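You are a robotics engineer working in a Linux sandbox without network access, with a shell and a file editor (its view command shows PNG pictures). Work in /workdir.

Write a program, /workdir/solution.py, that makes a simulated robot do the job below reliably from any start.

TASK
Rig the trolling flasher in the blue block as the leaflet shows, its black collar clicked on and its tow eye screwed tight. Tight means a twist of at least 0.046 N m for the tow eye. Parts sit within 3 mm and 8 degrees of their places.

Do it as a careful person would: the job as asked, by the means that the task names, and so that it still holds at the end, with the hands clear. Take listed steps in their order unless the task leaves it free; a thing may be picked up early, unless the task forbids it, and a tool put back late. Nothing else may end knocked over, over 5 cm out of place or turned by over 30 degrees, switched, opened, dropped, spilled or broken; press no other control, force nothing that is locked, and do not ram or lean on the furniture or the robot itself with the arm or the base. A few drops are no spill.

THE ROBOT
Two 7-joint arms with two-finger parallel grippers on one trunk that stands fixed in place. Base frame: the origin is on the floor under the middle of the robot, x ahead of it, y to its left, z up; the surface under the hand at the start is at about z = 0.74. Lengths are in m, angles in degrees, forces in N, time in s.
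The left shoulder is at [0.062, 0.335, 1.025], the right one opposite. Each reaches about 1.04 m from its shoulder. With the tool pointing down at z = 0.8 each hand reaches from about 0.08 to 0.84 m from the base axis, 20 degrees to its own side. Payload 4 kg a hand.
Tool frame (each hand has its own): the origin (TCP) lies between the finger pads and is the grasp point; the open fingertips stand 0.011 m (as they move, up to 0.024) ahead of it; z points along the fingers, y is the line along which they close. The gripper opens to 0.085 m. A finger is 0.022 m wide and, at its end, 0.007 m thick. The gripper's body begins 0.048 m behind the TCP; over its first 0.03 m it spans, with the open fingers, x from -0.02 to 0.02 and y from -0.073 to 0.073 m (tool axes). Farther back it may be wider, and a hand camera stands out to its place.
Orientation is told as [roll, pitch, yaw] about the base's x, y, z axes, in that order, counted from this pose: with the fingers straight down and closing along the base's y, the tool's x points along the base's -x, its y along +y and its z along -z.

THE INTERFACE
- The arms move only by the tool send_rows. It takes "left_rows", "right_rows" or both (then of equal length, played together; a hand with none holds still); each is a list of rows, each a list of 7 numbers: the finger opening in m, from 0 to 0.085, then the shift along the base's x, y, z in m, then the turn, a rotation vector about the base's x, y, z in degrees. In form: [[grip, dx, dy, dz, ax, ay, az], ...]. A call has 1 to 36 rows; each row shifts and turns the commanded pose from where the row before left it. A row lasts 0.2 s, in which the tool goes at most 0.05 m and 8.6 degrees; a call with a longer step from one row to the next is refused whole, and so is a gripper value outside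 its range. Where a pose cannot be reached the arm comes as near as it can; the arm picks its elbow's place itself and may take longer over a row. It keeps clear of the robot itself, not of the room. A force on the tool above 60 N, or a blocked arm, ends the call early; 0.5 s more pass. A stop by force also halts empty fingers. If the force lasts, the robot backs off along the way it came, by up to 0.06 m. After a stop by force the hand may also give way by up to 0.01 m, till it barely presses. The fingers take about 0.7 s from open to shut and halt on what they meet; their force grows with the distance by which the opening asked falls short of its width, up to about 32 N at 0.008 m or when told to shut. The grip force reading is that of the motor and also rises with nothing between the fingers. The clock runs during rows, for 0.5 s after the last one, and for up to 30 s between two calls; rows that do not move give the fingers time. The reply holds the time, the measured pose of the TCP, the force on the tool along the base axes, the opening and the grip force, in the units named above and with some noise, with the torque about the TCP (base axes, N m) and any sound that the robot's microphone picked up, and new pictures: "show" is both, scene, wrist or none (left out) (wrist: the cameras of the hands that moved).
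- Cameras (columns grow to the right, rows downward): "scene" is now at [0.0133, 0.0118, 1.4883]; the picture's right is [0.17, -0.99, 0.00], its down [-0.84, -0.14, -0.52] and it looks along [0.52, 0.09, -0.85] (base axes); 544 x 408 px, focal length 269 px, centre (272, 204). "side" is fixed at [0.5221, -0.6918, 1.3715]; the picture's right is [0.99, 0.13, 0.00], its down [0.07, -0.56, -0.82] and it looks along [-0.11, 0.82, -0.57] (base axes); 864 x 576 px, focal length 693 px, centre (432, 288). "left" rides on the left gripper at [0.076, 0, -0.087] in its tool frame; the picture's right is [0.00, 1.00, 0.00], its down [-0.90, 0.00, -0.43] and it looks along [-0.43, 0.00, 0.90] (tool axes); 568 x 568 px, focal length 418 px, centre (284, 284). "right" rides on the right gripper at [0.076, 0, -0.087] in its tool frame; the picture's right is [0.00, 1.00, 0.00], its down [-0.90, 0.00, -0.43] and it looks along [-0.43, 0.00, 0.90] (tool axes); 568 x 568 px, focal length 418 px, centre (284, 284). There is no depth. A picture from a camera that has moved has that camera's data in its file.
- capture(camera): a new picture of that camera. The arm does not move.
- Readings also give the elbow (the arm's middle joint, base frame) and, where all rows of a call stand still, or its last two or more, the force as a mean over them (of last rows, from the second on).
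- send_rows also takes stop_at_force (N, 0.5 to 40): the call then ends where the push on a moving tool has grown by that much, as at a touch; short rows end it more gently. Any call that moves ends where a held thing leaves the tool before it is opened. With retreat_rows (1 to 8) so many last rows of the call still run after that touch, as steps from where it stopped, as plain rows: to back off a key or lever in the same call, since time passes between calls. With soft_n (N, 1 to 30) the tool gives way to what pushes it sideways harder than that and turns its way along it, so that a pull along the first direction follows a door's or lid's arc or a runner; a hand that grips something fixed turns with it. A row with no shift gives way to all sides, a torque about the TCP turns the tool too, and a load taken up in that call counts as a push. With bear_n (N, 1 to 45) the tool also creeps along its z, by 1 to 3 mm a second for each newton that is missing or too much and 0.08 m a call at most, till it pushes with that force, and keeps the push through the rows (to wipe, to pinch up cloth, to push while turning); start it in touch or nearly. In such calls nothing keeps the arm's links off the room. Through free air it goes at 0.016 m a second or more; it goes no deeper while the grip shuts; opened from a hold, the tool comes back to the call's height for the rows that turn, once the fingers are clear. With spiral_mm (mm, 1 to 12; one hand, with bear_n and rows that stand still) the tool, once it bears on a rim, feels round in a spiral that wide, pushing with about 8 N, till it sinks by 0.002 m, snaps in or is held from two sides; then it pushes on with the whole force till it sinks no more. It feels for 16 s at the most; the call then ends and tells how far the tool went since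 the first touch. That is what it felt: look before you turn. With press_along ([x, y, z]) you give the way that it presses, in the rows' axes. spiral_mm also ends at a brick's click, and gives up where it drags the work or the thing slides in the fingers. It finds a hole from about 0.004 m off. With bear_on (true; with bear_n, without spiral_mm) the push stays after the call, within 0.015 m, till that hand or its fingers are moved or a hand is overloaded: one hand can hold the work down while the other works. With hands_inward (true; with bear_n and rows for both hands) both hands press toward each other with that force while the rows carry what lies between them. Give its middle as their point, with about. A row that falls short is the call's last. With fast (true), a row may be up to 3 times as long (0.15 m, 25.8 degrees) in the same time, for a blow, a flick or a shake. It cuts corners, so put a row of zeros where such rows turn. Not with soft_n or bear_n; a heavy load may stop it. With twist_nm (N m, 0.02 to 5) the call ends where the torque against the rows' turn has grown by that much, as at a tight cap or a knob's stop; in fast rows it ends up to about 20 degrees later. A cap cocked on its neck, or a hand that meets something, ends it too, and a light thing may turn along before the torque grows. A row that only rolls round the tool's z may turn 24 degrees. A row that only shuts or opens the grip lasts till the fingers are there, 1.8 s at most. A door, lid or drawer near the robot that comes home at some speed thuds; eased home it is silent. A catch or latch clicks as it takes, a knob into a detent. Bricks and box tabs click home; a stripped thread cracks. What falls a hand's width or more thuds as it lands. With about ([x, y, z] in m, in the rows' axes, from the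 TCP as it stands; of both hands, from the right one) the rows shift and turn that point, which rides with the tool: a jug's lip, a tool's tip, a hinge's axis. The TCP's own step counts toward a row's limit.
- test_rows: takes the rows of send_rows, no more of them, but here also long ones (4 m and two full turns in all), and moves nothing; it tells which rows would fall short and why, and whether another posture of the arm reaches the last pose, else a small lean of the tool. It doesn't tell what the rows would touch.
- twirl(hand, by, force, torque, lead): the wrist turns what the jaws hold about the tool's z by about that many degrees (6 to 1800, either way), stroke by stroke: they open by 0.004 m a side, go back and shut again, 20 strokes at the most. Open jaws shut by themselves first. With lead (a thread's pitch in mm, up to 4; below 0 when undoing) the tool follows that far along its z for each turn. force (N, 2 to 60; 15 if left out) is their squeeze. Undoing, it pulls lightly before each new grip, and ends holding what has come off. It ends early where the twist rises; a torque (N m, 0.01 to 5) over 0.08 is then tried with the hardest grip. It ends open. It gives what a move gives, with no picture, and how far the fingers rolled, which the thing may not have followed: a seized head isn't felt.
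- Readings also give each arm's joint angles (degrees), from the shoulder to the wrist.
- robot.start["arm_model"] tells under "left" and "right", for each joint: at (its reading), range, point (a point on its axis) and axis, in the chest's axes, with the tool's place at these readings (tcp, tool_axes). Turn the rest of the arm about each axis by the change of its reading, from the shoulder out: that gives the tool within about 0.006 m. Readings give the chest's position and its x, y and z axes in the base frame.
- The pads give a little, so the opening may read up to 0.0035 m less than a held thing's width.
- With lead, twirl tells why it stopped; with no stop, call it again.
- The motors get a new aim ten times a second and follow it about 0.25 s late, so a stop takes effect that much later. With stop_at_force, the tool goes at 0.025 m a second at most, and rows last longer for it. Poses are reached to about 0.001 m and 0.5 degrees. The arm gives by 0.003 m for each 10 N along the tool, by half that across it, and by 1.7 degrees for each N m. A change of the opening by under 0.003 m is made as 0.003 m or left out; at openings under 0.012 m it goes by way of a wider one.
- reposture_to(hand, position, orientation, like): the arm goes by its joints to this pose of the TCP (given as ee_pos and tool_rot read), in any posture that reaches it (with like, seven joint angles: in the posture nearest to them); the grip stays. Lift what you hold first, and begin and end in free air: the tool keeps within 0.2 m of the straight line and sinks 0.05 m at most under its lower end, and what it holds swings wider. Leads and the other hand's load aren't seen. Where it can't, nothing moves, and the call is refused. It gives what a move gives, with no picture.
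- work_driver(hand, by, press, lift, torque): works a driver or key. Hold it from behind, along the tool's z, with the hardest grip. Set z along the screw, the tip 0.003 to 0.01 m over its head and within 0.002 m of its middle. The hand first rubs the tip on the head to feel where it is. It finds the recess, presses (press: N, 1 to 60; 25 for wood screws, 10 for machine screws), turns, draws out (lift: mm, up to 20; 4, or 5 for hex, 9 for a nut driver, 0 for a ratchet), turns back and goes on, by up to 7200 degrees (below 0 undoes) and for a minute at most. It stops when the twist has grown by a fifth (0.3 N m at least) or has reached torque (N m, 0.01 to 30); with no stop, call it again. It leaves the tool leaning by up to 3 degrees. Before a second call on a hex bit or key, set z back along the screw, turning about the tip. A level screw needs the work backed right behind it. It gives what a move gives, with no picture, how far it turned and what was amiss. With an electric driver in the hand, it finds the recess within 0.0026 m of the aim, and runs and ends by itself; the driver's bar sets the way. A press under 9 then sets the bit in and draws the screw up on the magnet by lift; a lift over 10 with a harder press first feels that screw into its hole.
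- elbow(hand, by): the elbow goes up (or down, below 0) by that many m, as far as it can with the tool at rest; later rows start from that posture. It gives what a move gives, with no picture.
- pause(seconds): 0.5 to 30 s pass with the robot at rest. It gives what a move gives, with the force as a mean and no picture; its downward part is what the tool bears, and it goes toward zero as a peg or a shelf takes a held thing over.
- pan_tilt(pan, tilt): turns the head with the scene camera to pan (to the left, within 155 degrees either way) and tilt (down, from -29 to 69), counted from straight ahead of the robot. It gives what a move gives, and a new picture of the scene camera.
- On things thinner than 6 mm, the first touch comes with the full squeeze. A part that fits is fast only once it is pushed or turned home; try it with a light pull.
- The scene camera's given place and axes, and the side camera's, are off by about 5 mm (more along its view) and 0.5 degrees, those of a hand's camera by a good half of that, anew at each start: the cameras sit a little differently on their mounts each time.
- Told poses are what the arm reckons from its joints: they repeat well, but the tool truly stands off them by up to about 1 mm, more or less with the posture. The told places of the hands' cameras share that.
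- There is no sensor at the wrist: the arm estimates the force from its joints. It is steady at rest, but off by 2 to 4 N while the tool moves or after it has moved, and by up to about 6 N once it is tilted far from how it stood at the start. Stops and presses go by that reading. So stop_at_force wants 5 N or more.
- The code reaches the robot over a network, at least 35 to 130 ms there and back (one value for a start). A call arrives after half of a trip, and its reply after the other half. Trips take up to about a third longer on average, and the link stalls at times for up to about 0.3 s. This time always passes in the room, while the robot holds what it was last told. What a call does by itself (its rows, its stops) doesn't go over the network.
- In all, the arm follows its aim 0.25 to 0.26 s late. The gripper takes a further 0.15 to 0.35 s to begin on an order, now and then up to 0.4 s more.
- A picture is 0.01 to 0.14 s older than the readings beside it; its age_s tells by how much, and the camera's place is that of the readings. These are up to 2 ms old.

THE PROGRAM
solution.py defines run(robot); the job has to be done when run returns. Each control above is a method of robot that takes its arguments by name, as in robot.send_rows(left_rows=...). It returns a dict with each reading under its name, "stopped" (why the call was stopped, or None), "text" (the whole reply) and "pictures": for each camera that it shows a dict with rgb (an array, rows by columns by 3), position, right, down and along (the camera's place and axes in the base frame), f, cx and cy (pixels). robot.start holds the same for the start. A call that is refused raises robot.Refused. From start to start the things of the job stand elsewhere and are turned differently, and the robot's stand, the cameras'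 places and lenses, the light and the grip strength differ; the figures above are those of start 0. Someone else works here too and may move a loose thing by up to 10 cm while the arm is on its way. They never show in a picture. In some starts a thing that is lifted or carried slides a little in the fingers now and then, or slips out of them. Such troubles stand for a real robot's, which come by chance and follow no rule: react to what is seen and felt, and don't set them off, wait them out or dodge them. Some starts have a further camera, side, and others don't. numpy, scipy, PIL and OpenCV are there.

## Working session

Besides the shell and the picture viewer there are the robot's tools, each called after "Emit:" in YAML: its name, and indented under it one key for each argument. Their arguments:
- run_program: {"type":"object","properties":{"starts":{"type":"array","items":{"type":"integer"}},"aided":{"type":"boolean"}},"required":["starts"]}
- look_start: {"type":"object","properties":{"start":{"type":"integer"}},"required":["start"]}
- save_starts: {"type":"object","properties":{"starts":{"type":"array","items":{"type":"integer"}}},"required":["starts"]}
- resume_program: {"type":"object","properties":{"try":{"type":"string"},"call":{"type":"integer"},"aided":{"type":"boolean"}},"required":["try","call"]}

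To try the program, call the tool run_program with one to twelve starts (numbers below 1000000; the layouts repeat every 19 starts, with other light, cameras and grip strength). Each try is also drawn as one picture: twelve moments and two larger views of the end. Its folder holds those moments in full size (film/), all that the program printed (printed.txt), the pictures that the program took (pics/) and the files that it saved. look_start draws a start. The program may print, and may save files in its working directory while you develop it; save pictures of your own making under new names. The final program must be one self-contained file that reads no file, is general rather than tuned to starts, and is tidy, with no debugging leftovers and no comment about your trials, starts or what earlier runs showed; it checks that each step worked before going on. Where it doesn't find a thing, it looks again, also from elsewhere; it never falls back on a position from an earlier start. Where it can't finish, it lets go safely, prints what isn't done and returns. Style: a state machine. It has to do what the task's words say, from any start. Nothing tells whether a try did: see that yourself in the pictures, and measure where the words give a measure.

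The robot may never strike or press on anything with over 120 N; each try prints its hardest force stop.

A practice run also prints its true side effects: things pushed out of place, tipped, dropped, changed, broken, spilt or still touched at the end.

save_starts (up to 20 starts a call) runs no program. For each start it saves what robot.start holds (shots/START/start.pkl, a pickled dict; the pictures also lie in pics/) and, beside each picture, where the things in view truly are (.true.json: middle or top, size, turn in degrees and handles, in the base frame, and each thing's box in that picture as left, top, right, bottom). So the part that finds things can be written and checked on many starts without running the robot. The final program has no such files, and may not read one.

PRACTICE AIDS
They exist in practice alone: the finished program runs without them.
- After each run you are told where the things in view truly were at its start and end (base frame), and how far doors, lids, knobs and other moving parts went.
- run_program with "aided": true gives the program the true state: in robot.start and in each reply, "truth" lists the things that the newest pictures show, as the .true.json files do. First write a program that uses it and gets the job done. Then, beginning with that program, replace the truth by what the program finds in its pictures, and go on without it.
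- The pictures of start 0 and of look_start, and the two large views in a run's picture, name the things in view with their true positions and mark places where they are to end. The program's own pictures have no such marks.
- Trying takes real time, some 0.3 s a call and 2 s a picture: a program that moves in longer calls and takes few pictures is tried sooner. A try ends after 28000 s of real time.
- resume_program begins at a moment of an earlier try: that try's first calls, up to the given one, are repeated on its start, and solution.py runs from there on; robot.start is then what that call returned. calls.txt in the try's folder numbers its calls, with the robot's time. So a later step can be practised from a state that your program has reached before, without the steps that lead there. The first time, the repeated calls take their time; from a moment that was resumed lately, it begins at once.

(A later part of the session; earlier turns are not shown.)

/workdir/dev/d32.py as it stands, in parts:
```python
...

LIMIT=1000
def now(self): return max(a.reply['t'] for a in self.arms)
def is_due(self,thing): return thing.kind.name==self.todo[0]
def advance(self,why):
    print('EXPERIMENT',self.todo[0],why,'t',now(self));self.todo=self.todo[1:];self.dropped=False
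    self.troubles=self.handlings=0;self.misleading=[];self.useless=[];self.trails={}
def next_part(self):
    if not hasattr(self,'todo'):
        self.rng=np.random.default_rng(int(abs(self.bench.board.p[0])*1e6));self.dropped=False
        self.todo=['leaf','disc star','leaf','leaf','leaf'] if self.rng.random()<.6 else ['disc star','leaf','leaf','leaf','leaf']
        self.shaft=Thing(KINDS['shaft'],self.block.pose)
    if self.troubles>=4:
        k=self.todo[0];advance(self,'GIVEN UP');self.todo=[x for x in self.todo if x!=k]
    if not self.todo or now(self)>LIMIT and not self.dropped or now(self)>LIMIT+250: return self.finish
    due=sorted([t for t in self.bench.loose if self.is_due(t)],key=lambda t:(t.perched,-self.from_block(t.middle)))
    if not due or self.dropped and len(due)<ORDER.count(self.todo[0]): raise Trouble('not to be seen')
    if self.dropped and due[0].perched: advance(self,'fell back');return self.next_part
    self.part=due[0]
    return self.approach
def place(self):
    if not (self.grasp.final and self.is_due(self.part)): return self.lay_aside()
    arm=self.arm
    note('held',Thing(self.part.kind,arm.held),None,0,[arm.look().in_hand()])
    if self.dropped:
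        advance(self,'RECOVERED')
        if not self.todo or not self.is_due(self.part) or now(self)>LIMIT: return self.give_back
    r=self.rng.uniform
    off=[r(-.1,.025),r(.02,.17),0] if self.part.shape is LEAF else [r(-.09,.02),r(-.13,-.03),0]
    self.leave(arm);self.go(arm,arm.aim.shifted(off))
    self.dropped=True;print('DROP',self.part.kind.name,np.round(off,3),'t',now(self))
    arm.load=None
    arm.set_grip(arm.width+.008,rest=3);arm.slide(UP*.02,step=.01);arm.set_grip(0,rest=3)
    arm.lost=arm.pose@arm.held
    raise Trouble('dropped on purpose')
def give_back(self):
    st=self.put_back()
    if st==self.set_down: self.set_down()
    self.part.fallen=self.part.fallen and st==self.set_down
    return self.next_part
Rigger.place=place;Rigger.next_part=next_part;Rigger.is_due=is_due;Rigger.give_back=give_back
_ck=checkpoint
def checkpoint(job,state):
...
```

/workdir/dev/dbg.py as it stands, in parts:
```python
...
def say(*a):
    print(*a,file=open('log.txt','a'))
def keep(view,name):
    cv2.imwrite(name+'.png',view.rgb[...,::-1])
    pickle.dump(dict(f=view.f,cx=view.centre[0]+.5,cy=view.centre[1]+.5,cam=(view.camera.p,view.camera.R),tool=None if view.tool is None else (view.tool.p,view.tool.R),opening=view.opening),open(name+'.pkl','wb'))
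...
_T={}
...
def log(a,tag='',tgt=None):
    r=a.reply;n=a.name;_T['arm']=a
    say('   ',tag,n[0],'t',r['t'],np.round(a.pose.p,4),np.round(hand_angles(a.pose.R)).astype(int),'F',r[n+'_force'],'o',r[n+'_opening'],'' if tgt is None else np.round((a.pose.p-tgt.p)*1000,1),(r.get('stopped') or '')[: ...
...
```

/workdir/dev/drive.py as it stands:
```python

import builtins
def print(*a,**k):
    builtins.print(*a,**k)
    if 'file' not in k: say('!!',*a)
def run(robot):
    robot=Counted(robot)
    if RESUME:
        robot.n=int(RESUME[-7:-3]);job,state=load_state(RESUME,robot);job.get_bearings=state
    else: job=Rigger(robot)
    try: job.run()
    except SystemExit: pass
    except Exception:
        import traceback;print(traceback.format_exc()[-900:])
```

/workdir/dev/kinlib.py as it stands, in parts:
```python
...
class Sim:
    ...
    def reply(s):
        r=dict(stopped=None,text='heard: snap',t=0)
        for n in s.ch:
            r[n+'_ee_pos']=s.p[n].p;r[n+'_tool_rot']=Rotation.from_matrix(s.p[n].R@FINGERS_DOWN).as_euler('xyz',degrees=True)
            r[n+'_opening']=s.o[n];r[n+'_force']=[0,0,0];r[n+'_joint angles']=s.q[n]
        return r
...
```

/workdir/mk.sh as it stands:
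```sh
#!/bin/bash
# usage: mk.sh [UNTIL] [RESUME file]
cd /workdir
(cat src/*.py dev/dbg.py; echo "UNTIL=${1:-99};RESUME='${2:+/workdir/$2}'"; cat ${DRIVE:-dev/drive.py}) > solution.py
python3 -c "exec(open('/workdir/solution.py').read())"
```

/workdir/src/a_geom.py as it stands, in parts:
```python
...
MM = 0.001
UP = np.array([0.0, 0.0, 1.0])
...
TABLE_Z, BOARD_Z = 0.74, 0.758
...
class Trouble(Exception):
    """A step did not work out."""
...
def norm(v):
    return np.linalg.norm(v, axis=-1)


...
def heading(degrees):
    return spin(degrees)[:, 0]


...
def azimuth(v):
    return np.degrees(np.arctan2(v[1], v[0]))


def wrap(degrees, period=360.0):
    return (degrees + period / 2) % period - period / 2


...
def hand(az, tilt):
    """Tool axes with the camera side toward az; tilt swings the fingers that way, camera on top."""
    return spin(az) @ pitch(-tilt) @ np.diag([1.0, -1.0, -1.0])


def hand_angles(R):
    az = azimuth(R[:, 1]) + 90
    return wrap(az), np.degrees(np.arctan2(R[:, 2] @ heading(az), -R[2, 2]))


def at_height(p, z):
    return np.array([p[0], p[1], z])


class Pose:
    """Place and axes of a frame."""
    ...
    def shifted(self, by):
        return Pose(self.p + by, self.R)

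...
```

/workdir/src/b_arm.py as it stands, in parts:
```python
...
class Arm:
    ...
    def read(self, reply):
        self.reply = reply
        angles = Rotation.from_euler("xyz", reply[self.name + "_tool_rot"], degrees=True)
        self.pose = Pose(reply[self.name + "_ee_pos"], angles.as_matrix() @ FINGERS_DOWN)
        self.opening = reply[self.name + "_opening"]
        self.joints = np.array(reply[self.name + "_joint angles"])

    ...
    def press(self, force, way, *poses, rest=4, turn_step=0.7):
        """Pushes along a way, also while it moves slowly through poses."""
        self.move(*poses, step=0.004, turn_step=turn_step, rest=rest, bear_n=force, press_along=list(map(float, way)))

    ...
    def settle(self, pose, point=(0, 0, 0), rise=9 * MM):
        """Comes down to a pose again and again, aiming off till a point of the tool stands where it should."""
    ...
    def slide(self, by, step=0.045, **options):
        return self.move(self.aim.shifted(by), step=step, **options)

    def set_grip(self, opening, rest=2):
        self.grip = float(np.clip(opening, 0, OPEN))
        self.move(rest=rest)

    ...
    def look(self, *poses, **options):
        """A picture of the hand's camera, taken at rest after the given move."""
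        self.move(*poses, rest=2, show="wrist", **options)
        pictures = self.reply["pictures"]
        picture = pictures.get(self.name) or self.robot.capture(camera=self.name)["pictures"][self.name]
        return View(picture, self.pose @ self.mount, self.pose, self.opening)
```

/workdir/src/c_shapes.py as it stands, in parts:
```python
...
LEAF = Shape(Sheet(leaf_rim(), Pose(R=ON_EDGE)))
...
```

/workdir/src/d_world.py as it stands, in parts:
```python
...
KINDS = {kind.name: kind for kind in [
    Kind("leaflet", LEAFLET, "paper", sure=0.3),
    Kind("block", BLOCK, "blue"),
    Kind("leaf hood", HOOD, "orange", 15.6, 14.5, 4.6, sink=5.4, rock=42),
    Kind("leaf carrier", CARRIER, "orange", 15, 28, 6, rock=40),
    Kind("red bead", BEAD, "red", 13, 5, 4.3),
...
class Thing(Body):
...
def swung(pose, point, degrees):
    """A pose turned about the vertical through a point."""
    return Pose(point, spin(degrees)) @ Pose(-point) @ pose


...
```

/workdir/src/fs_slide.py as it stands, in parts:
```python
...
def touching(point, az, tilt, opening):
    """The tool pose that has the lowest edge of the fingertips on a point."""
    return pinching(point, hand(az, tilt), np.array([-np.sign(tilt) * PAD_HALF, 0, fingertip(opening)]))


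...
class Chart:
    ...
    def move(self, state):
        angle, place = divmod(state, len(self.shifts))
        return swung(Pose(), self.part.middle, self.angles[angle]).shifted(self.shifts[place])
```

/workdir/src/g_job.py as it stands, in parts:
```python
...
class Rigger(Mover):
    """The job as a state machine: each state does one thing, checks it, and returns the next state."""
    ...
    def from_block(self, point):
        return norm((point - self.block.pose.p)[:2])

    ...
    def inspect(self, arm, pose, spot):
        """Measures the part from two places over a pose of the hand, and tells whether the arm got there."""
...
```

```bash
cd /workdir; python3 dev/show.py 032:201,202,203,205 041 -c 4 -s 400 -z 1.8
```

```text
(no output)
```

View /tmp/m.png

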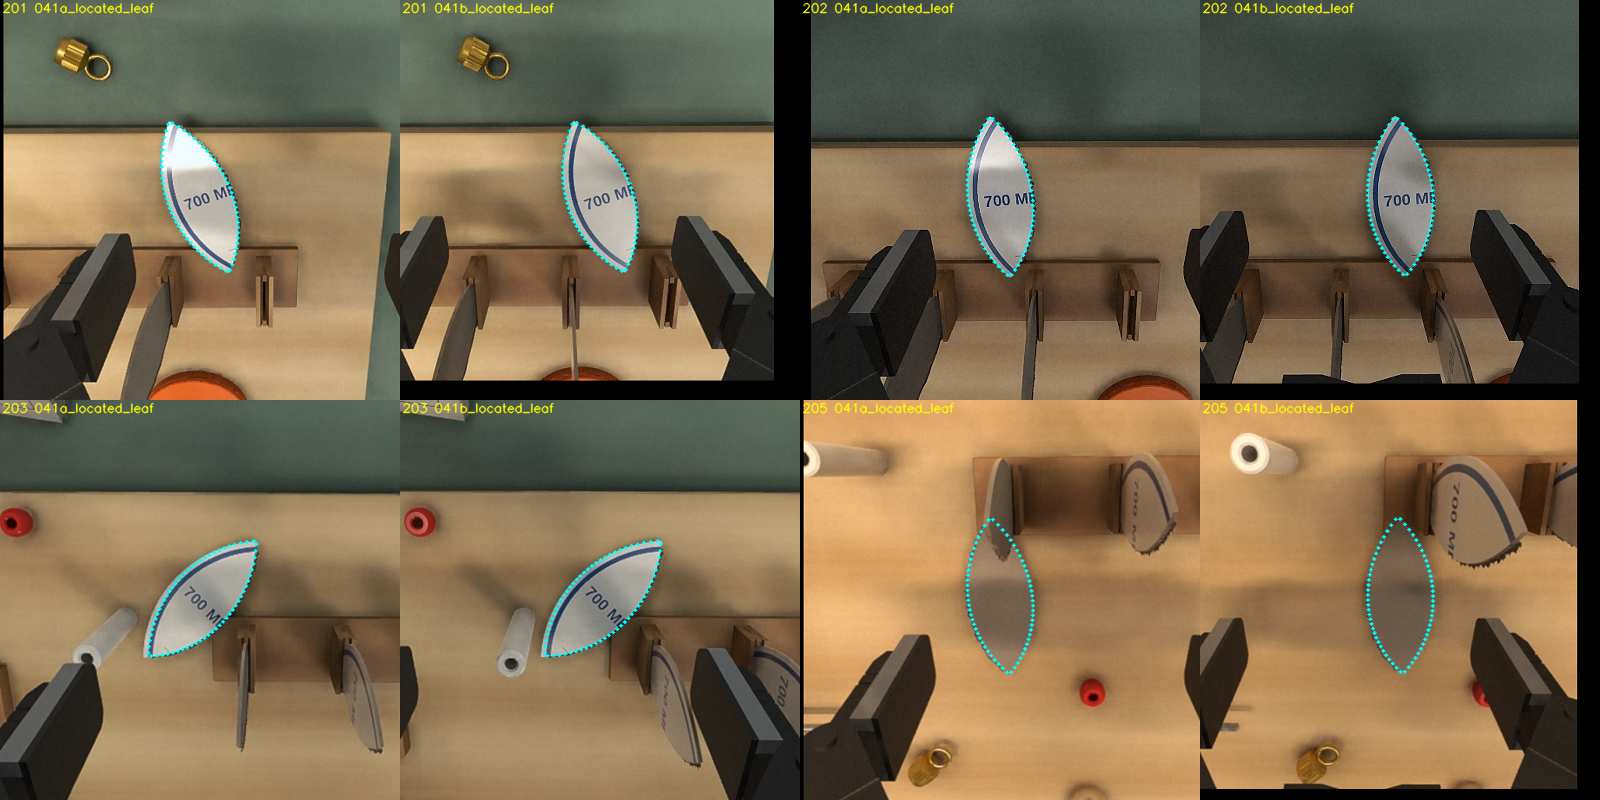

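```bash
cd /workdir; grep -h -A4 "FLAT . touch" runs/021_start*/log.txt | cut -c1-190 | head -70; ls runs/021_start*/flat*png
```

```text
    FLAT 3 touch r t 336.7 [ 0.4134 -0.0966  0.7844] [-64   0] F [0.9, -0.8, 0.9] o 0.0247 [0.4 0.4 2.6] stopped in row 11 (right hand): the forc 
    slid [ 0.04  0.   -0.  ] r t 340.1 [ 0.4538 -0.0963  0.7841] [-64   0] F [-2.4, -0.7, 6.6] o 0.0252 [40.8  0.7  2.3]  
FLATRES 3 [0.413, -0.097, 0.76] -64.0 ([0.452, -0.098, 0.76], -62.0, 88)
--
    FLAT 0 touch r t 364.3 [ 0.364  -0.001   0.7805] [-61   0] F [0.7, -0.2, 3.0] o 0.0367 [ 0.   0.  -0.3] stopped in row 13 (right hand): the forc 
    closed r t 366.2 [ 0.3636 -0.001   0.7825] [-61   0] F [-1.6, -1.2, 4.1] o 0.0 [-0.4  0.   1.7]  
    [STOP 152] stopped in row 4 (right hand): the held thing left the tool; the commanded pose is now the measured one [0.0619, 0.3348, 1.4461] [0.239, -0.141, 1.3559]
    lifted r t 367.3 [ 0.364  -0.0012  0.7939] [-61   0] F [0.9, -0.5, -1.0] o 0.0 [ 0.  -0.2 13.1] stopped in row 4 (right hand): the held  
FLATRES 0 [0.364, -0.001, 0.759] -151.0 ([0.365, 0.0, 0.759], -151.0, 90)
    FLAT 1 touch r t 399.9 [ 0.3898 -0.2299  0.7822] [161  40] F [-0.8, 1.5, 3.4] o 0.036 [-0.1  0.1 -0.4] stopped in row 13 (right hand): the forc 
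    closed r t 402.0 [ 0.3904 -0.2299  0.7838] [161  40] F [1.8, 1.6, 4.8] o 0.0 [0.5 0.1 1.2]  
    [STOP 168] stopped in row 3 (right hand): the held thing left the tool; the commanded pose is now the measured one [0.0619, 0.3348, 1.4461] [0.3941, -0.3469, 1.28]
    lifted r t 402.9 [ 0.3903 -0.2303  0.7939] [161  40] F [0.2, 0.8, -1.1] o 0.0 [ 0.4 -0.3 11.3] stopped in row 3 (right hand): the held  
FLATRES 1 [0.384, -0.228, 0.759] -109.0 ([0.38, -0.228, 0.759], -118.0, 90)
    FLAT 2 touch r t 420.7 [ 0.4543 -0.3299  0.7808] [22  0] F [0.9, -0.6, 1.7] o 0.036 [ 0.3  0.1 -0. ] stopped in row 13 (right hand): the forc 
    closed r t 424.6 [ 0.4555 -0.3288  0.7825] [22  0] F [-0.8, 0.3, 11.9] o 0.0 [1.5 1.2 1.7]  
    [STOP 179] stopped in row 4 (right hand): the held thing left the tool; the commanded pose is now the measured one [0.0619, 0.3348, 1.4461] [0.297, -0.3351, 1.372]
    lifted r t 425.6 [ 0.4539 -0.3303  0.7901] [22  0] F [-0.7, 0.3, -0.7] o 0.0 [-0.1 -0.3  9.3] stopped in row 4 (right hand): the held  
FLATRES 2 [0.454, -0.33, 0.759] -68.0 ([0.456, -0.335, 0.759], -67.0, 90)
--
    FLAT 3 touch r t 344.5 [ 0.3335 -0.2816  0.7839] [19  0] F [-1.7, 1.0, -1.4] o 0.0248 [0.5 0.4 2.1] stopped in row 11 (right hand): the forc 
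    slid [ 0.04  0.   -0.  ] r t 347.9 [ 0.3725 -0.2819  0.7837] [19  0] F [-2.2, 1.9, 6.6] o 0.0248 [39.5  0.1  1.9]  
FLATRES 3 [0.333, -0.282, 0.759] 19.0 ([0.372, -0.282, 0.759], 19.0, 90)
    FLAT 0 touch r t 360.7 [ 0.4265 -0.193   0.7832] [22  0] F [-0.3, 1.1, -0.4] o 0.036 [0.5 0.  2.4] stopped in row 10 (right hand): the forc 
    closed r t 362.6 [ 0.4266 -0.1927  0.7842] [22  0] F [-0.6, 2.1, 1.8] o 0.0 [0.6 0.3 3.4]  
    [STOP 157] stopped in row 3 (right hand): the held thing left the tool; the commanded pose is now the measured one [0.061, 0.3361, 1.4459] [0.2832, -0.2582, 1.3739]
    lifted r t 363.8 [ 0.4261 -0.1931  0.7926] [22  0] F [-1.8, 2.0, -1.3] o 0.0 [ 0.1 -0.1 11.8] stopped in row 3 (right hand): the held  
FLATRES 0 [0.426, -0.193, 0.759] -68.0 ([0.43, -0.204, 0.759], -68.0, 90)
--
    FLAT 3 touch r t 306.6 [ 0.4824 -0.0159  0.7831] [71  0] F [-1.2, 1.4, 0.4] o 0.0253 [0.4 0.1 1.3] stopped in row 13 (right hand): the forc 
    slid [ 0.04  0.   -0.  ] r t 310.5 [ 0.5149 -0.0158  0.7831] [71 -1] F [-12.4, -2.0, 7.8] o 0.0268 [32.9  0.2  1.3]  
FLATRES 3 [0.482, -0.016, 0.759] -109.0 ([0.511, -0.017, 0.759], -107.0, 90)
    FLAT 0 touch r t 328.8 [ 0.4473 -0.0785  0.7827] [-9  0] F [-1.6, 0.5, 1.7] o 0.0363 [0.3 0.5 1.9] stopped in row 11 (right hand): the forc 
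    closed r t 330.9 [ 0.4471 -0.0797  0.784 ] [-9  0] F [-0.4, 1.6, 5.0] o 0.0 [ 0.1 -0.7  3.2]  
    [STOP 153] stopped in row 3 (right hand): the held thing left the tool; the commanded pose is now the measured one [0.0588, 0.3351, 1.4461] [0.2861, -0.189, 1.351]
    lifted r t 331.9 [ 0.4465 -0.079   0.794 ] [-9  0] F [-0.5, 0.7, 0.3] o 0.0 [-0.5  0.  13.2] stopped in row 3 (right hand): the held  
FLATRES 0 [0.447, -0.079, 0.759] -99.0 ([0.441, -0.07, 0.76], 75.0, 90)
--
    FLAT 3 touch r t 329.9 [ 0.4937 -0.1748  0.7836] [65  0] F [-0.4, -0.1, 1.7] o 0.0251 [-0.3  0.2  1.8] stopped in row 11 (right hand): the forc 
    slid [-0.04  0.   -0.  ] r t 333.3 [ 0.4566 -0.1749  0.7832] [65  0] F [4.8, 0.2, 5.4] o 0.0259 [-37.4   0.1   1.4]  
FLATRES 3 [0.494, -0.175, 0.759] -115.0 ([0.468, -0.176, 0.759], -116.0, 90)
--
    FLAT 3 touch r t 372.4 [ 0.3041 -0.0396  0.7828] [-83   0] F [-2.3, 1.1, 1.6] o 0.0252 [0.1 0.4 1. ] stopped in row 13 (right hand): the forc 
    slid [ 0.04 -0.   -0.  ] r t 375.8 [ 0.3429 -0.0393  0.7828] [-83   0] F [-5.4, 1.5, 7.2] o 0.0256 [38.9  0.7  1. ]  
FLATRES 3 [0.304, -0.04, 0.759] -83.0 ([0.338, -0.04, 0.759], -83.0, 90)
    FLAT 0 touch r t 393.7 [ 0.3074 -0.1228  0.7809] [5 0] F [-1.5, 0.4, 0.9] o 0.0363 [0.4 0.2 0.1] stopped in row 13 (right hand): the forc 
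    closed r t 395.7 [ 0.3073 -0.1234  0.7828] [5 0] F [-2.3, -0.1, 7.6] o 0.0 [ 0.3 -0.4  2. ]  
    [STOP 162] stopped in row 3 (right hand): the held thing left the tool; the commanded pose is now the measured one [0.0621, 0.335, 1.446] [0.2202, -0.205, 1.393]
    lifted r t 396.6 [ 0.3069 -0.1234  0.7929] [5 0] F [-1.7, 2.4, -0.2] o 0.0 [-0.1 -0.4 12.1] stopped in row 3 (right hand): the held  
FLATRES 0 [0.307, -0.123, 0.759] -85.0 ([0.306, -0.119, 0.759], -84.0, 90)
--
    FLAT 3 touch r t 330.0 [ 0.5118 -0.2298  0.7826] [-30   0] F [-0.3, 1.3, 1.5] o 0.0252 [0.8 0.2 0.8] stopped in row 13 (right hand): the forc 
    slid [ 0.04  0.   -0.  ] r t 333.3 [ 0.5516 -0.2295  0.7824] [-30   0] F [-2.6, 1.3, 6.5] o 0.0255 [40.6  0.5  0.6]  
FLATRES 3 [0.511, -0.23, 0.759] -30.0 ([0.551, -0.229, 0.759], -31.0, 90)
    FLAT 1 touch r t 352.8 [ 0.6008 -0.2231  0.7909] [-39  40] F [-3.4, 0.1, 0.3] o 0.0364 [-0.3  1.   8.3] stopped in row 6 (right hand): the force 
    closed r t 355.0 [ 0.6009 -0.2248  0.7904] [-39  40] F [0.1, 0.7, -1.4] o 0.0 [-0.2 -0.7  7.8]  
    lifted r t 357.3 [ 0.6015 -0.2245  0.8211] [-39  40] F [-1.8, -0.6, -2.9] o 0.0 [ 0.4 -0.4 38.5]  
FLATRES 1 [0.606, -0.228, 0.759] -129.0 ([0.606, -0.228, 0.759], -129.0, 90)
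--
    FLAT 1 touch r t 338.2 [0.3312 0.015  0.7826] [-170   40] F [-0.1, 1.3, 1.4] o 0.0365 [ 0.1 -0.1  0. ] stopped in row 13 (right hand): the forc 
    closed r t 340.4 [0.3309 0.0163 0.7846] [-170   40] F [-0.6, 2.0, 3.4] o 0.0008 [-0.2  1.2  2. ]  
    lifted r t 342.7 [0.3308 0.015  0.8131] [-170   40] F [0.1, 1.1, 0.9] o 0.0013 [-0.3 -0.1 30.5]  
FLATRES 1 [0.325, 0.014, 0.759] -80.0 ([0.324, -0.008, 0.759], -62.0, 90)
runs/021_start43/flat3_0_a.png
runs/021_start43/flat3_0_b.png
runs/021_start44/flat0_1_a.png
runs/021_start44/flat0_1_b.png
runs/021_start44/flat1_2_a.png
runs/021_start44/flat1_2_b.png
runs/021_start44/flat2_3_a.png
runs/021_start44/flat2_3_b.png
runs/021_start46/flat0_2_a.png
runs/021_start46/flat0_2_b.png
runs/021_start46/flat3_1_a.png
runs/021_start46/flat3_1_b.png
runs/021_start48/flat0_1_a.png
runs/021_start48/flat0_1_b.png
runs/021_start48/flat3_0_a.png
runs/021_start48/flat3_0_b.png
runs/021_start49/flat3_2_a.png
runs/021_start49/flat3_2_b.png
runs/021_start51/flat0_1_a.png
runs/021_start51/flat0_1_b.png
runs/021_start51/flat3_0_a.png
runs/021_start51/flat3_0_b.png
runs/021_start53/flat1_2_a.png
runs/021_start53/flat1_2_b.png
runs/021_start53/flat3_0_a.png
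runs/021_start53/flat3_0_b.png
runs/021_start56/flat1_1_a.png
runs/021_start56/flat1_1_b.png
```

```bash
cd /workdir; nproc; sed -n 905,1113p src/g_job.py; grep -n "def fingertip" -A4 src/*.py; cat src/e_motion.py | sed -n 95,173p
```

```text
2
    # ------------------------------------------------------------ the tow eye

    def start_eye(self):
        """Sets the tow eye on the shaft's tip."""
        arm, top = self.arm, SHAFT.height
        az = azimuth(self.shaft.pose.p - arm.chain.shoulder)
        over = self.on_shaft(top + 0.015, az)
        looks = [over.shifted(-0.01 * heading(az) + way * heading(az + 90)) for way in (0.04, -0.04)]
        self.travel(arm, looks[0], [looks[1], self.on_shaft(top - 0.012, az)])
        views = [arm.look(), arm.look(looks[1])]
        self.measure_shaft(views)
        self.check_hold(views)
        arm.move(self.on_shaft(top + 0.014, az), step=0.02)
        arm.settle(self.on_shaft(top + 0.004, az), arm.held.p)
        short = self.lower_on_shaft(top - 0.012, step=0.001, force=6)
        if not 0.0015 < short < 0.0135:
            raise Trouble("the tow eye does not sit on the shaft's tip")
        return self.tighten

    def round_tip(self, az):
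        """The tool pose that has the pads round the tow eye's body, if the shaft stands plumb."""
        return Pose(self.shaft.pose.p + UP * (SHAFT.height - 0.007 + fingertip(KINDS["tow eye"].width)), hand(az, 0))

    def pinch_tip(self, pose):
        """Comes down round the shaft's tip and shuts the fingers; tells whether the tow eye is between them."""
        arm = self.arm
        arm.settle(pose.shifted(UP * 0.026))
        arm.slide(UP * (pose.p[2] - arm.pose.p[2]), step=0.004, stop_at_force=8)
        arm.set_grip(0.0, rest=3)
        log(arm, "felt", pose)
        return abs(arm.opening - KINDS["tow eye"].width) < 0.003

    def twirl(self, by):
        """Screws the tow eye on and tells whether it is tight. The hand drifts in this, so it is led back after."""
        arm = self.arm
        try:
            arm.read(self.robot.twirl(hand=arm.name, by=by, force=25, torque=TIGHT, lead=PITCH))
        except self.robot.Refused:
            arm.take_stock()
        arm.aim, arm.grip = arm.pose, arm.opening
        log(arm, "twirl")
        if arm.opening < 0.008:
            raise Trouble("the fingers have lost the tow eye")
        tight, goal = "torque asked for" in (arm.reply["stopped"] or ""), self.round_tip(hand_angles(arm.aim.R)[0])
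        arm.move(Pose(arm.aim.p + np.clip(goal.p - arm.aim.p, -2 * MM, 2 * MM), goal.R), step=0.002, rest=1)
        return tight

    def tighten(self):
        """Screws the tow eye on till the twist has reached its mark twice running."""
        arm = self.arm
        arm.load, arm.lost = None, Pose(self.shaft.pose(UP * (SHAFT.height - 0.007)), self.shaft.pose.R)
        if not any(self.twirl(240) and self.twirl(60) for _ in range(20)):
            raise Trouble("the tow eye does not come tight")
        self.part.pose, arm.lost = arm.lost, None
        arm.set_grip(0.04, rest=3)
        arm.slide(UP * 0.04, step=0.01)
        return self.count_in()

    def feel_for_eye(self):
        """Learns whether a tow eye that has left the fingers sits on the shaft's tip."""
        arm = self.arm
        pose = self.round_tip(azimuth(self.shaft.pose.p - arm.chain.shoulder))
        arm.set_grip(0.04, rest=3)
        self.travel(arm, pose.shifted(UP * 0.035), [pose])
        if self.pinch_tip(pose):
            return self.tighten
        arm.set_grip(0.04, rest=3)
        self.leave(arm)
        return self.survey

    # ------------------------------------------------------------ what has play: the star, the rotor and the shaft

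    def check_rig(self):
        """Looks at the finished rig: do star and rotor stand as the leaflet shows them, and is the shaft plumb?"""
        star, carrier = self.rigged(STAR) + self.rigged(CARRIER)
        ways = [(0, [Pose(self.shaft.pose.p + 0.11 * (UP - heading(az)), hand(az, THREAD_TILT))
                     for az in (first, first + 40)]) for first in range(0, 360, 20)]
        second = self.easiest(ways, OPEN)[1]
        views = [self.arm.look(), self.arm.look(second)]
        hood = best_move(HOOD, self.on_axis(self.rigged(HOOD)[0]), views, shifts(*LEVEL * 0.006))
        hood = fit(HOOD, hood, views, [0.003, 0.003, 0.001], [1, 1, 0.01])[0]
        for view in views:
            view.covered |= HOOD.draw(view, hood)
        star.pose = self.measure_spinner(star, views)
        self.place_rotor(self.measure_spinner(carrier, views))
        self.measure_foot(views)
        self.square = all(abs(self.askew(thing)) < 4.5 for thing in (star, carrier))
        self.lean = (hood.p - self.shaft.pose.p) @ self.block.pose.R[:, 1]
        self.plumb = abs(self.lean) < PLUMB
        log(self.arm, "lean %.1f" % (self.lean / MM))
        self.handlings += 1
        if not self.square and self.handlings < 11:
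            return self.turn_square
        return self.set_plumb if not self.plumb and self.handlings < 14 else self.finish

    def measure_foot(self, views):
        """Measures anew where the block's slot lies, in the direction in which the shaft can lean."""
        block, across = self.block, self.block.pose.R[:, 1]
        for view, thing in itertools.product(views, self.rigged(STAR) + self.rigged(CARRIER)):
            view.covered |= thing.shape.draw(view, thing.pose)
        seen = fit(BLOCK, block.pose, views, [0.002, 0.002, 0.001], [0.01, 0.01, 1])[0]
        self.shaft.pose = self.shaft.pose.shifted(across * ((seen.p - self.shaft.pose.p) @ across))

    def set_plumb(self):
        """Stands the shaft plumb by shutting the fingers on the tow eye, a little past the plumb: it springs back."""
        toward = -np.sign(self.lean)
        self.past_plumb = toward * np.clip(toward * self.past_plumb + 0.6 * MM, 1.4 * MM, 3 * MM)
        poses = [self.round_tip(self.block.pose.yaw + angle).shifted(self.past_plumb * self.block.pose.R[:, 1])
                 for angle in (0, 180, 20, -20, 160, -160)]
        ways = [(k // 2, [pose.shifted(UP * 0.035), pose]) for k, pose in enumerate(poses)]
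        found = self.pinch_tip(self.easiest(ways, 0.034)[1])
        self.arm.set_grip(0.034, rest=3)
        self.arm.slide(UP * 0.04, step=0.01)
        if not found:
            raise Trouble("the tow eye is not between the fingers")
        return self.check_rig

    def easiest(self, ways, opening):
        """Takes a hand to the start of the easiest of some ways, each given with its cost, and gives that way."""
        options = [(cost + max(self.effort(arm, pose) for pose in poses), arm, poses)
                   for cost, poses in ways for arm in self.arms]
        for _, arm, poses in sorted(options, key=lambda option: option[0]):
            if self.reaches(arm, *poses):
                arm.set_grip(opening, rest=3)
                if self.go(arm, poses[0], poses[1:]):
                    self.arm = arm
                    return poses
        raise Trouble("there is no way to the rig")

    def turn_square(self):
        """Lines the rotor up with the star, or else the star, which takes the rotor along, with the block."""
        star, carrier = self.rigged(STAR)[0], self.rigged(CARRIER)[0]
        apart = wrap(carrier.pose.yaw - star.pose.yaw, 90)
        if abs(apart) > 5:
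            return self.lead_round(carrier, 1.2 * apart)
        return self.lead_round(star, wrap(self.askew(star) + apart / 2, 90))

    def lead_round(self, part, askew):
        """Takes an arm of the star or of the carrier loosely between the fingers and leads it round the shaft."""
        self.part, ways = part, []
        first, radius, height, gap = (45, 0.054, 0, 0.014) if part.shape is STAR else (0, 0.031, 0.012, 0.009)
        sides = part.pose.yaw + first + np.arange(0, 360, 90)
        for az, share, tilt in itertools.product(sides, (1, 0.5, 0.3), (THREAD_TILT, 62)):
            spot = part.pose.p + UP * height - radius * heading(az)
            start = pinching(spot, hand(az, tilt), pinch_point(gap, 6 * MM, tilt))
            angle = -share * askew - 2 * np.sign(askew)
            arc = [swung(start, part.pose.p, each) for each in np.linspace(0, angle, int(abs(angle) / 2) + 2)]
            outside = [pose.shifted(0.6 * self.way_out(pose)) for pose in (start, arc[-1])]
            ways.append((4 / share + tilt / 10, [outside[0], *arc, outside[1]]))
        _, start, *arc, _ = self.easiest(ways, gap + 0.012)
        arm = self.arm
        if arm.move(start, step=0.005, stop_at_force=8):
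            arm.set_grip(gap, rest=4)
            arm.move(*arc, rest=2)
            log(arm, "swung %.0f" % wrap(arc[-1].yaw - start.yaw))
            arm.set_grip(gap + 0.012, rest=3)
        arm.slide(0.6 * self.way_out(arm.aim), step=0.012)
        return self.check_rig

    # ------------------------------------------------------------ troubles and the end

    def lay_aside(self):
        return self.put_back if self.part.kind.perch else self.set_down

    def recover(self):
        """Gets clear. A part in the fingers is tried again, at times with a new grip; a lost one is looked for."""
        arm, part = self.arm, self.part
        if not arm:
            return self.survey if self.block else self.look_for_board
        arm.take_stock()
        over_shaft = arm.lost and self.shaft and self.from_block(arm.lost(part.shape.middle)) < 0.03
        if arm.lost:
            self.miss(part, arm.lost)
            part.pose = arm.lost
        if not arm.load:
            arm.lost = None
            arm.set_grip(max(arm.grip, spread_for(arm.width)), rest=3)
        self.leave(arm)
        if arm.load:
            return self.place() if self.troubles % 3 and part.shape is not STAR else self.lay_aside()
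        if len(self.rig) == len(ORDER):
            return self.check_rig
        if over_shaft and self.is_due(part) and self.side is not None:
            return {EYE: self.feel_for_eye, LEAF: self.check_slot}.get(part.shape, self.check_shaft)
        return self.survey

    def finish(self):
        """Puts down what is held, takes the hands away and tells what is left undone."""
        for step in (lambda: self.lay_aside()(), self.set_down, self.let_down):
            with contextlib.suppress(*self.setbacks):
                if self.arm and self.arm.load:
                    self.leave(self.arm)
                    step()
        for arm in self.arms:
            with contextlib.suppress(*self.setbacks):
                self.park(arm)
        left = ORDER[len(self.rig):] + ["clicking the collar on"] * (bool(self.rigged(COLLAR)) and not self.clicked)
        left += ["setting the star and the rotor square"] * (not self.square)
        left += ["standing the shaft plumb"] * (not self.plumb)
        print("Not done: %s." % ", ".join(left) if left else "The flasher is rigged.")

    def let_down(self):
        """Lowers what is held onto whatever is below, and lets go."""
        self.lower(self.arm.pose.p[2] - TABLE_Z, step=0.004)
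        self.let_go(self.arm.pose @ self.arm.held)


def run(robot):
    Rigger(robot).run()
src/b_arm.py:105:def fingertip(opening):
src/b_arm.py-106-    """How far the fingertips stand ahead of the TCP."""
src/b_arm.py-107-    return np.sqrt(57.15 ** 2 - (opening / MM / 2 - 5.3) ** 2) * MM - 32.9 * MM
src/b_arm.py-108-
src/b_arm.py-109-
--
src/g_job.py:494:    def fingertips_on(self, chart, moves):
src/g_job.py-495-        """Arms, openings and paths of the hand with which the fingertips can lead the part through moves, the best first.
src/g_job.py-496-
src/g_job.py-497-        One fingertip at least stays over the board.
src/g_job.py-498-        """
            routes += [[start, c, b, goal], [start, a, d, goal], [start, c, d, goal], [start, c, PARKED, d, goal]]
        return next((stops for stops in routes if self.passable(arm, stops)), None)

    def ride(self, arm, stops, goal):
        """Goes along a route in hops that keep the tool near a straight line."""
        hops = [q for a, b in zip(stops, stops[1:]) if abs(b - a).max() > 1 for q in arm.chain.hops(a, b)]
        poses = [arm.chain.forward(q)[0] for q in hops[:-1]] + [goal]
        for pose, q in zip(poses, hops):
            if not arm.reposture(pose, q):
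                half = (arm.joints + q) / 2
                if not (arm.reposture(arm.chain.forward(half)[0], half) and arm.reposture(pose, q)):
                    return False
        return True

    def glance(self, arm, *steps):
        """A picture from the first of some nearby places that the hand can get to, else from where it is."""
        for step in steps:
            path = spread([arm.aim, arm.aim.shifted(step)])
            if norm(arm.chain.wrist(path[-1])) < 0.722 and self.roomy(arm, arm.chain.follow(arm.joints, path)):
                if self.clear(arm, path[-1:], 0.004):
                    return arm.look(path[-1], step=0.015)
        return arm.look()

    def look_down(self, arm, eye, target):
        """A picture taken from eye, or from a little farther out, toward a target; None if the arm can't get there."""
        arm.grip = OPEN
        for ahead, az in itertools.product((0, 0.04, 0.08), (0, 40, -40)):
            place = eye + [ahead, 0, 0]
            along = unit(target - place)
            right = unit(np.cross(along, heading(az)))
            if self.go(arm, Pose(place, np.c_[right, np.cross(along, right), along]) @ arm.mount.inverse()):
                return arm.look()
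        return None

    def sweep(self, turn_number):
        """Pictures from above along the whole board, each half by the hand on its side; each turn from other places."""
        board, views = self.bench.board, []
        for k, y in enumerate(np.linspace(0.41, -0.41, 7 + turn_number % 3)):
            eye = board([(0.08, -0.05)[(k + turn_number) % 2], y, 0.4])
            views.append(self.look_down(self.arms[int(y > 0.01)], eye, board([-0.03 * (turn_number % 2), 0.8 * y, 0])))
        return [view for view in views if view]

    def leave(self, arm):
        """Rises into free air."""
        risen = self.free_above(arm, arm.aim)
        if risen is not arm.aim:
            arm.move(risen, step=0.02)

    def go(self, arm, goal, then=()):
        """Brings a hand to a goal, in a posture from which it can go on through the poses of then; tells if it did."""
        for other in self.arms:
            if other is not arm:
                self.park(other)
        if norm(goal.p - arm.aim.p) < 0.2 and norm(rotvec(goal.R @ arm.aim.R.T)) < 0.6:
            if self.clear(arm, spread([arm.aim, goal])[1:], 0.005):
                if self.roomy(arm, arm.chain.follow(arm.joints, spread([arm.aim, goal, *then]))) and arm.move(goal):
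                    return True
        self.leave(arm)
        entry = self.free_above(arm, goal)
        if not self.clear(arm, spread([entry, goal]), 0.002):
            return False
        for q in self.postures(arm, [entry, goal, *then]):
            stops = self.joint_route(arm, q)
            if stops and self.ride(arm, stops, entry) and (entry is goal or arm.move(goal, step=0.02)):
                return True
        return False

    def travel(self, arm, goal, then=()):
        if not self.go(arm, goal, then):
            raise Trouble("the %s arm finds no way" % arm.name)

    def park(self, arm):
        """Folds an arm up out of the way."""
        if abs(arm.joints - PARKED)[[1, 3, 5]].max() < 8 and norm(arm.pose.p - arm.chain.forward(PARKED)[0].p) < 0.03:
            return
        self.leave(arm)
        stops = self.joint_route(arm, PARKED)
        if not (stops and self.ride(arm, stops, arm.chain.forward(PARKED)[0])):
            raise Trouble("the %s arm cannot make way" % arm.name)
```

```bash
cd /workdir; python3 - <<'E'
s=open('dev/d32.py').read()
head=s[:s.index('LIMIT=1000')]
open('dev/head.py','w').write(head)
open('dev/d33.py','w').write(head+'''
def now(self): return max(a.reply['t'] for a in self.arms)
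def true_of(self,tag):
    name={'leaf':'rotor leaf'}.get(self.part.kind.name,self.part.kind.name)
    c=[t for t in _T['truth'] if t['name']==name]
    t=min(c,key=lambda t:norm(self.part.middle-t['centre'])) if c else None
    say('!!',tag,t and (t['centre'],t['yaw'],t['tilt']))
    return t
def next_part(self):
    if not hasattr(self,'k'):
        self.k=0;self.seed=int(abs(self.bench.board.p[0])*1e6)%4;self.shaft=Thing(KINDS['shaft'],self.block.pose)
    if self.troubles>3 or now(self)>520: return None
    due=sorted([t for t in self.bench.loose if t.shape is LEAF],key=lambda t:(t.perched,-self.from_block(t.middle)))
    self.part=due[0]
    return self.approach
def place(self): return self.set_down
_approach=Rigger.approach
def approach(self):
    self.handlings=0
    return self.trial if self.part.flat else _approach(self)
TRIALS=[('lift',1.5,4,0),('lift',3,4,0),('lift',.5,4,0),('cage',-2,3,0),('lift',1.5,10,0),('lift',2,4,20),('cage',0.5,5,0),('lift',5,8,0),('cage',-4,8,0),('lift',1,2,0)]
def trial(self):
    if self.k>=len(TRIALS) or now(self)>520: return None
    mode,delta,F,tilt=TRIALS[self.k];self.k+=1
    part,arm=self.part,self.arm
    def goal(op):
        az=min(azimuth(part.pose.axis)+np.array([0,180]),key=lambda a:abs(wrap(a-10)))
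        return touching(at_height(part.middle,BOARD_Z),az,tilt,op)
    if not self.inspect(arm,goal(.04),part.middle): raise Trouble('no look')
    true_of(self,'BEFORE %s delta %s F %s tilt %s'%(mode,delta,F,tilt))
    op=.031-delta*MM;pose=goal(op+.008)
    arm.set_grip(op+.008,rest=3);arm.move(pose.shifted(UP*.03))
    arm.settle(pose.shifted(UP*.008));arm.slide(-UP*.014,step=.0012,stop_at_force=6);log(arm,'touch',pose)
    arm.press(F,-UP);log(arm,'pressed',pose)
    arm.grip=op;arm.press(F,-UP,rest=6);log(arm,'shut',pose);say('!! grip force',arm.reply[arm.name+'_finger_force'])
    if mode=='cage':
        az=hand_angles(arm.aim.R)[0];a=-50*np.sign(wrap(az-10));d=.025*heading(az+a+90)*np.sign(heading(az+a+90)@(self.bench.board.p-part.middle))
        arm.press(F,-UP,swung(arm.aim,part.middle,a),rest=0,turn_step=2.5);log(arm,'led',pose)
        arm.press(F,-UP,arm.aim.shifted(d),rest=0);log(arm,'led',pose)
        say('!! commanded',a,np.round(d,3));part.pose=swung(part.pose,part.middle,a).shifted(d)
        arm.slide(UP*.002,step=.001);arm.set_grip(op+.008,rest=4)
        v=arm.look(arm.aim.shifted(UP*.03),step=.005);true_of(self,'AFTER')
        return self.trial
    down=arm.aim
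    arm.slide(UP*.006,step=.001);v=arm.look(arm.aim.shifted(UP*.025),step=.005);log(arm,'shut',pose);say('!! grip force',arm.reply[arm.name+'_finger_force'])
    keep(v,'lift%d'%self.k);t=true_of(self,'LIFTED')
    if t and t['centre'][2]>.77:
        up=arm.aim;arm.move(Pose(up.p+UP*.06,hand(hand_angles(up.R)[0]+30,tilt+45)));keep(arm.look(),'swung%d'%self.k);true_of(self,'SWUNG')
        arm.look(up);true_of(self,'BACK')
        arm.move(down.shifted(UP*.003),step=.005)
    arm.set_grip(.045,rest=4);arm.slide(UP*.02,step=.01)
    return self.trial
Rigger.place=place;Rigger.next_part=next_part;Rigger.approach=approach;Rigger.trial=trial;Rigger.is_due=lambda s,t:t.shape is LEAF
''')
E
DRIVE=dev/d33.py ./mk.sh
```

```text
(no output)
```

Emit:
run_program:
  starts: [209,210,211]
  aided: true

```text
start 209: the program ran to its end; ended at 429 s after 183 calls; force stops 1, the hardest at 60 N; side effects: none; picture: runs/033_start209/film.png
truly, at the start (base frame, m): keel weight middle [0.462, 0.298, 0.766], turned -41.0 degrees; green rig bead middle [0.574, 0.446, 0.746], turned -15.0 degrees; star bush middle [0.433, 0.359, 0.767], turned -77.0 degrees; disc star middle [0.54, 0.35, 0.779], turned -90.0 degrees; red rig bead middle [0.397, 0.446, 0.746], turned -178.0 degrees; leaf carrier middle [0.536, 0.213, 0.775], turned -64.0 degrees; core tube middle [0.575, -0.065, 0.783], turned -90.0 degrees; rotor leaf middle [0.561, -0.125, 0.804], turned 0.0 degrees; rotor leaf middle [0.561, -0.17, 0.804], turned 0.0 degrees; rotor leaf middle [0.561, -0.215, 0.804], turned 0.0 degrees; rotor leaf middle [0.561, -0.26, 0.804], turned 0.0 degrees; leaf hood middle [0.34, 0.059, 0.767], turned -125.0 degrees; red rig bead middle [0.416, -0.028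, 0.763], turned 78.0 degrees; nose cone middle [0.39, -0.16, 0.766], turned -90.0 degrees; green rig bead middle [0.619, -0.07, 0.763], turned 88.0 degrees; flasher shaft middle [0.45, 0.074, 0.772], turned 0.0 degrees
truly, at the end (base frame, m): keel weight middle [0.462, 0.298, 0.766], turned -41.0 degrees; star bush middle [0.433, 0.359, 0.767], turned -77.0 degrees; disc star middle [0.54, 0.35, 0.779], turned -90.0 degrees; red rig bead middle [0.397, 0.446, 0.746], turned -178.0 degrees; leaf carrier middle [0.536, 0.213, 0.775], turned -64.0 degrees; core tube middle [0.575, -0.065, 0.783], turned -90.0 degrees; rotor leaf middle [0.561, -0.125, 0.804], turned 0.0 degrees; rotor leaf middle [0.561, -0.17, 0.804], turned 0.0 degrees; rotor leaf middle [0.561, -0.215, 0.804], turned 0.0 degrees; rotor leaf middle [0.474, -0.058, 0.759], turned -78.0 degrees; leaf hood middle [0.34, 0.059, 0.767], turned -125.0 degrees; red rig bead middle [0.416, -0.028, 0.763], turned 78.0 degrees; nose cone middle [0.39, -0.16, 0.766], turned -90.0 degrees; green rig bead middle [0.619, -0.07, 0.763], turned 88.0 degrees; flasher shaft middle [0.45, 0.074, 0.772], turned 0.0 degrees; star collar middle [0.361, 0.366, 0.762], turned -118.0 degrees

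start 210: the program ran to its end; ended at 452 s after 186 calls; force stops 0; side effects: none; picture: runs/033_start210/film.png
truly, at the start (base frame, m): keel weight middle [0.464, 0.27, 0.766], turned 75.0 degrees; green rig bead middle [0.55, 0.4, 0.745], turned 19.0 degrees; star bush middle [0.391, 0.238, 0.767], turned 97.0 degrees; disc star middle [0.54, 0.3, 0.779], turned -90.0 degrees; red rig bead middle [0.358, 0.023, 0.763], turned 0.0 degrees; leaf carrier middle [0.563, 0.12, 0.775], turned -177.0 degrees; core tube middle [0.575, -0.115, 0.783], turned -90.0 degrees; rotor leaf middle [0.561, -0.175, 0.804], turned 0.0 degrees; rotor leaf middle [0.561, -0.22, 0.804], turned 0.0 degrees; rotor leaf middle [0.561, -0.265, 0.804], turned 0.0 degrees; rotor leaf middle [0.561, -0.31, 0.804], turned 0.0 degrees; leaf hood middle [0.423, -0.33, 0.767], turned -134.0 degrees; red rig bead middle [0.648, -0.238, 0.745], turned -165.0 degrees; nose cone middle [0.39, -0.21, 0.766], turned -90.0 degrees; green rig bead middle [0.406, -0.022, 0.763], turned -86.0 degrees; flasher shaft middle [0.45, 0.024, 0.772], turned 0.0 degrees
truly, at the end (base frame, m): keel weight middle [0.464, 0.27, 0.766], turned 75.0 degrees; star bush middle [0.391, 0.238, 0.767], turned 97.0 degrees; disc star middle [0.54, 0.3, 0.779], turned -90.0 degrees; red rig bead middle [0.358, 0.023, 0.763], turned 0.0 degrees; leaf carrier middle [0.563, 0.12, 0.775], turned -177.0 degrees; core tube middle [0.575, -0.115, 0.783], turned -90.0 degrees; rotor leaf middle [0.561, -0.175, 0.804], turned 0.0 degrees; rotor leaf middle [0.561, -0.22, 0.804], turned 0.0 degrees; rotor leaf middle [0.561, -0.265, 0.804], turned 0.0 degrees; rotor leaf middle [0.406,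 0.094, 0.759], turned -45.0 degrees; leaf hood middle [0.423, -0.33, 0.767], turned -134.0 degrees; red rig bead middle [0.648, -0.238, 0.745], turned -165.0 degrees; nose cone middle [0.39, -0.21, 0.766], turned -90.0 degrees; green rig bead middle [0.406, -0.022, 0.763], turned -86.0 degrees; flasher shaft middle [0.45, 0.024, 0.772], turned 0.0 degrees; star collar middle [0.344, 0.363, 0.762], turned -139.0 degrees

start 211: the program ran to its end; ended at 468 s after 189 calls; force stops 1, the hardest at 60 N; side effects: none; picture: runs/033_start211/film.png
truly, at the start (base frame, m): keel weight middle [0.449, 0.114, 0.766], turned 41.0 degrees; green rig bead middle [0.531, 0.05, 0.763], turned -44.0 degrees; star bush middle [0.337, -0.052, 0.767], turned -133.0 degrees; disc star middle [0.54, 0.25, 0.779], turned -90.0 degrees; red rig bead middle [0.322, 0.111, 0.745], turned -58.0 degrees; leaf carrier middle [0.395, 0.32, 0.775], turned -103.0 degrees; core tube middle [0.575, -0.165, 0.783], turned -90.0 degrees; rotor leaf middle [0.561, -0.225, 0.804], turned 0.0 degrees; rotor leaf middle [0.561, -0.27, 0.804], turned 0.0 degrees; rotor leaf middle [0.561, -0.315, 0.804], turned 0.0 degrees; rotor leaf middle [0.561, -0.36, 0.804], turned 0.0 degrees; leaf hood middle [0.376, -0.328, 0.767], turned 177.0 degrees; red rig bead middle [0.418, -0.03, 0.763], turned -165.0 degrees; nose cone middle [0.39, -0.26, 0.766], turned -90.0 degrees; green rig bead middle [0.406, -0.135, 0.763], turned 108.0 degrees; flasher shaft middle [0.45, -0.026, 0.772], turned 0.0 degrees
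truly, at the end (base frame, m): keel weight middle [0.449, 0.114, 0.766], turned 41.0 degrees; green rig bead middle [0.531, 0.05, 0.763], turned -44.0 degrees; star bush middle [0.337, -0.052, 0.767], turned -133.0 degrees; disc star middle [0.54, 0.25, 0.779], turned -90.0 degrees; red rig bead middle [0.322, 0.111, 0.745], turned -58.0 degrees; leaf carrier middle [0.395, 0.32, 0.775], turned -103.0 degrees; core tube middle [0.575, -0.165, 0.783], turned -90.0 degrees; rotor leaf middle [0.561, -0.225, 0.804], turned 0.0 degrees; rotor leaf middle [0.561, -0.27, 0.804], turned 0.0 degrees; rotor leaf middle [0.561, -0.315, 0.804], turned 0.0 degrees; rotor leaf middle [0.384, 0.118, 0.759], turned -83.0 degrees; leaf hood middle [0.376, -0.328, 0.767], turned 177.0 degrees; red rig bead middle [0.418, -0.03, 0.763], turned -165.0 degrees; nose cone middle [0.39, -0.26, 0.766], turned -90.0 degrees; green rig bead middle [0.406, -0.135, 0.763], turned 108.0 degrees; flasher shaft middle [0.45, -0.026, 0.772], turned 0.0 degrees
```

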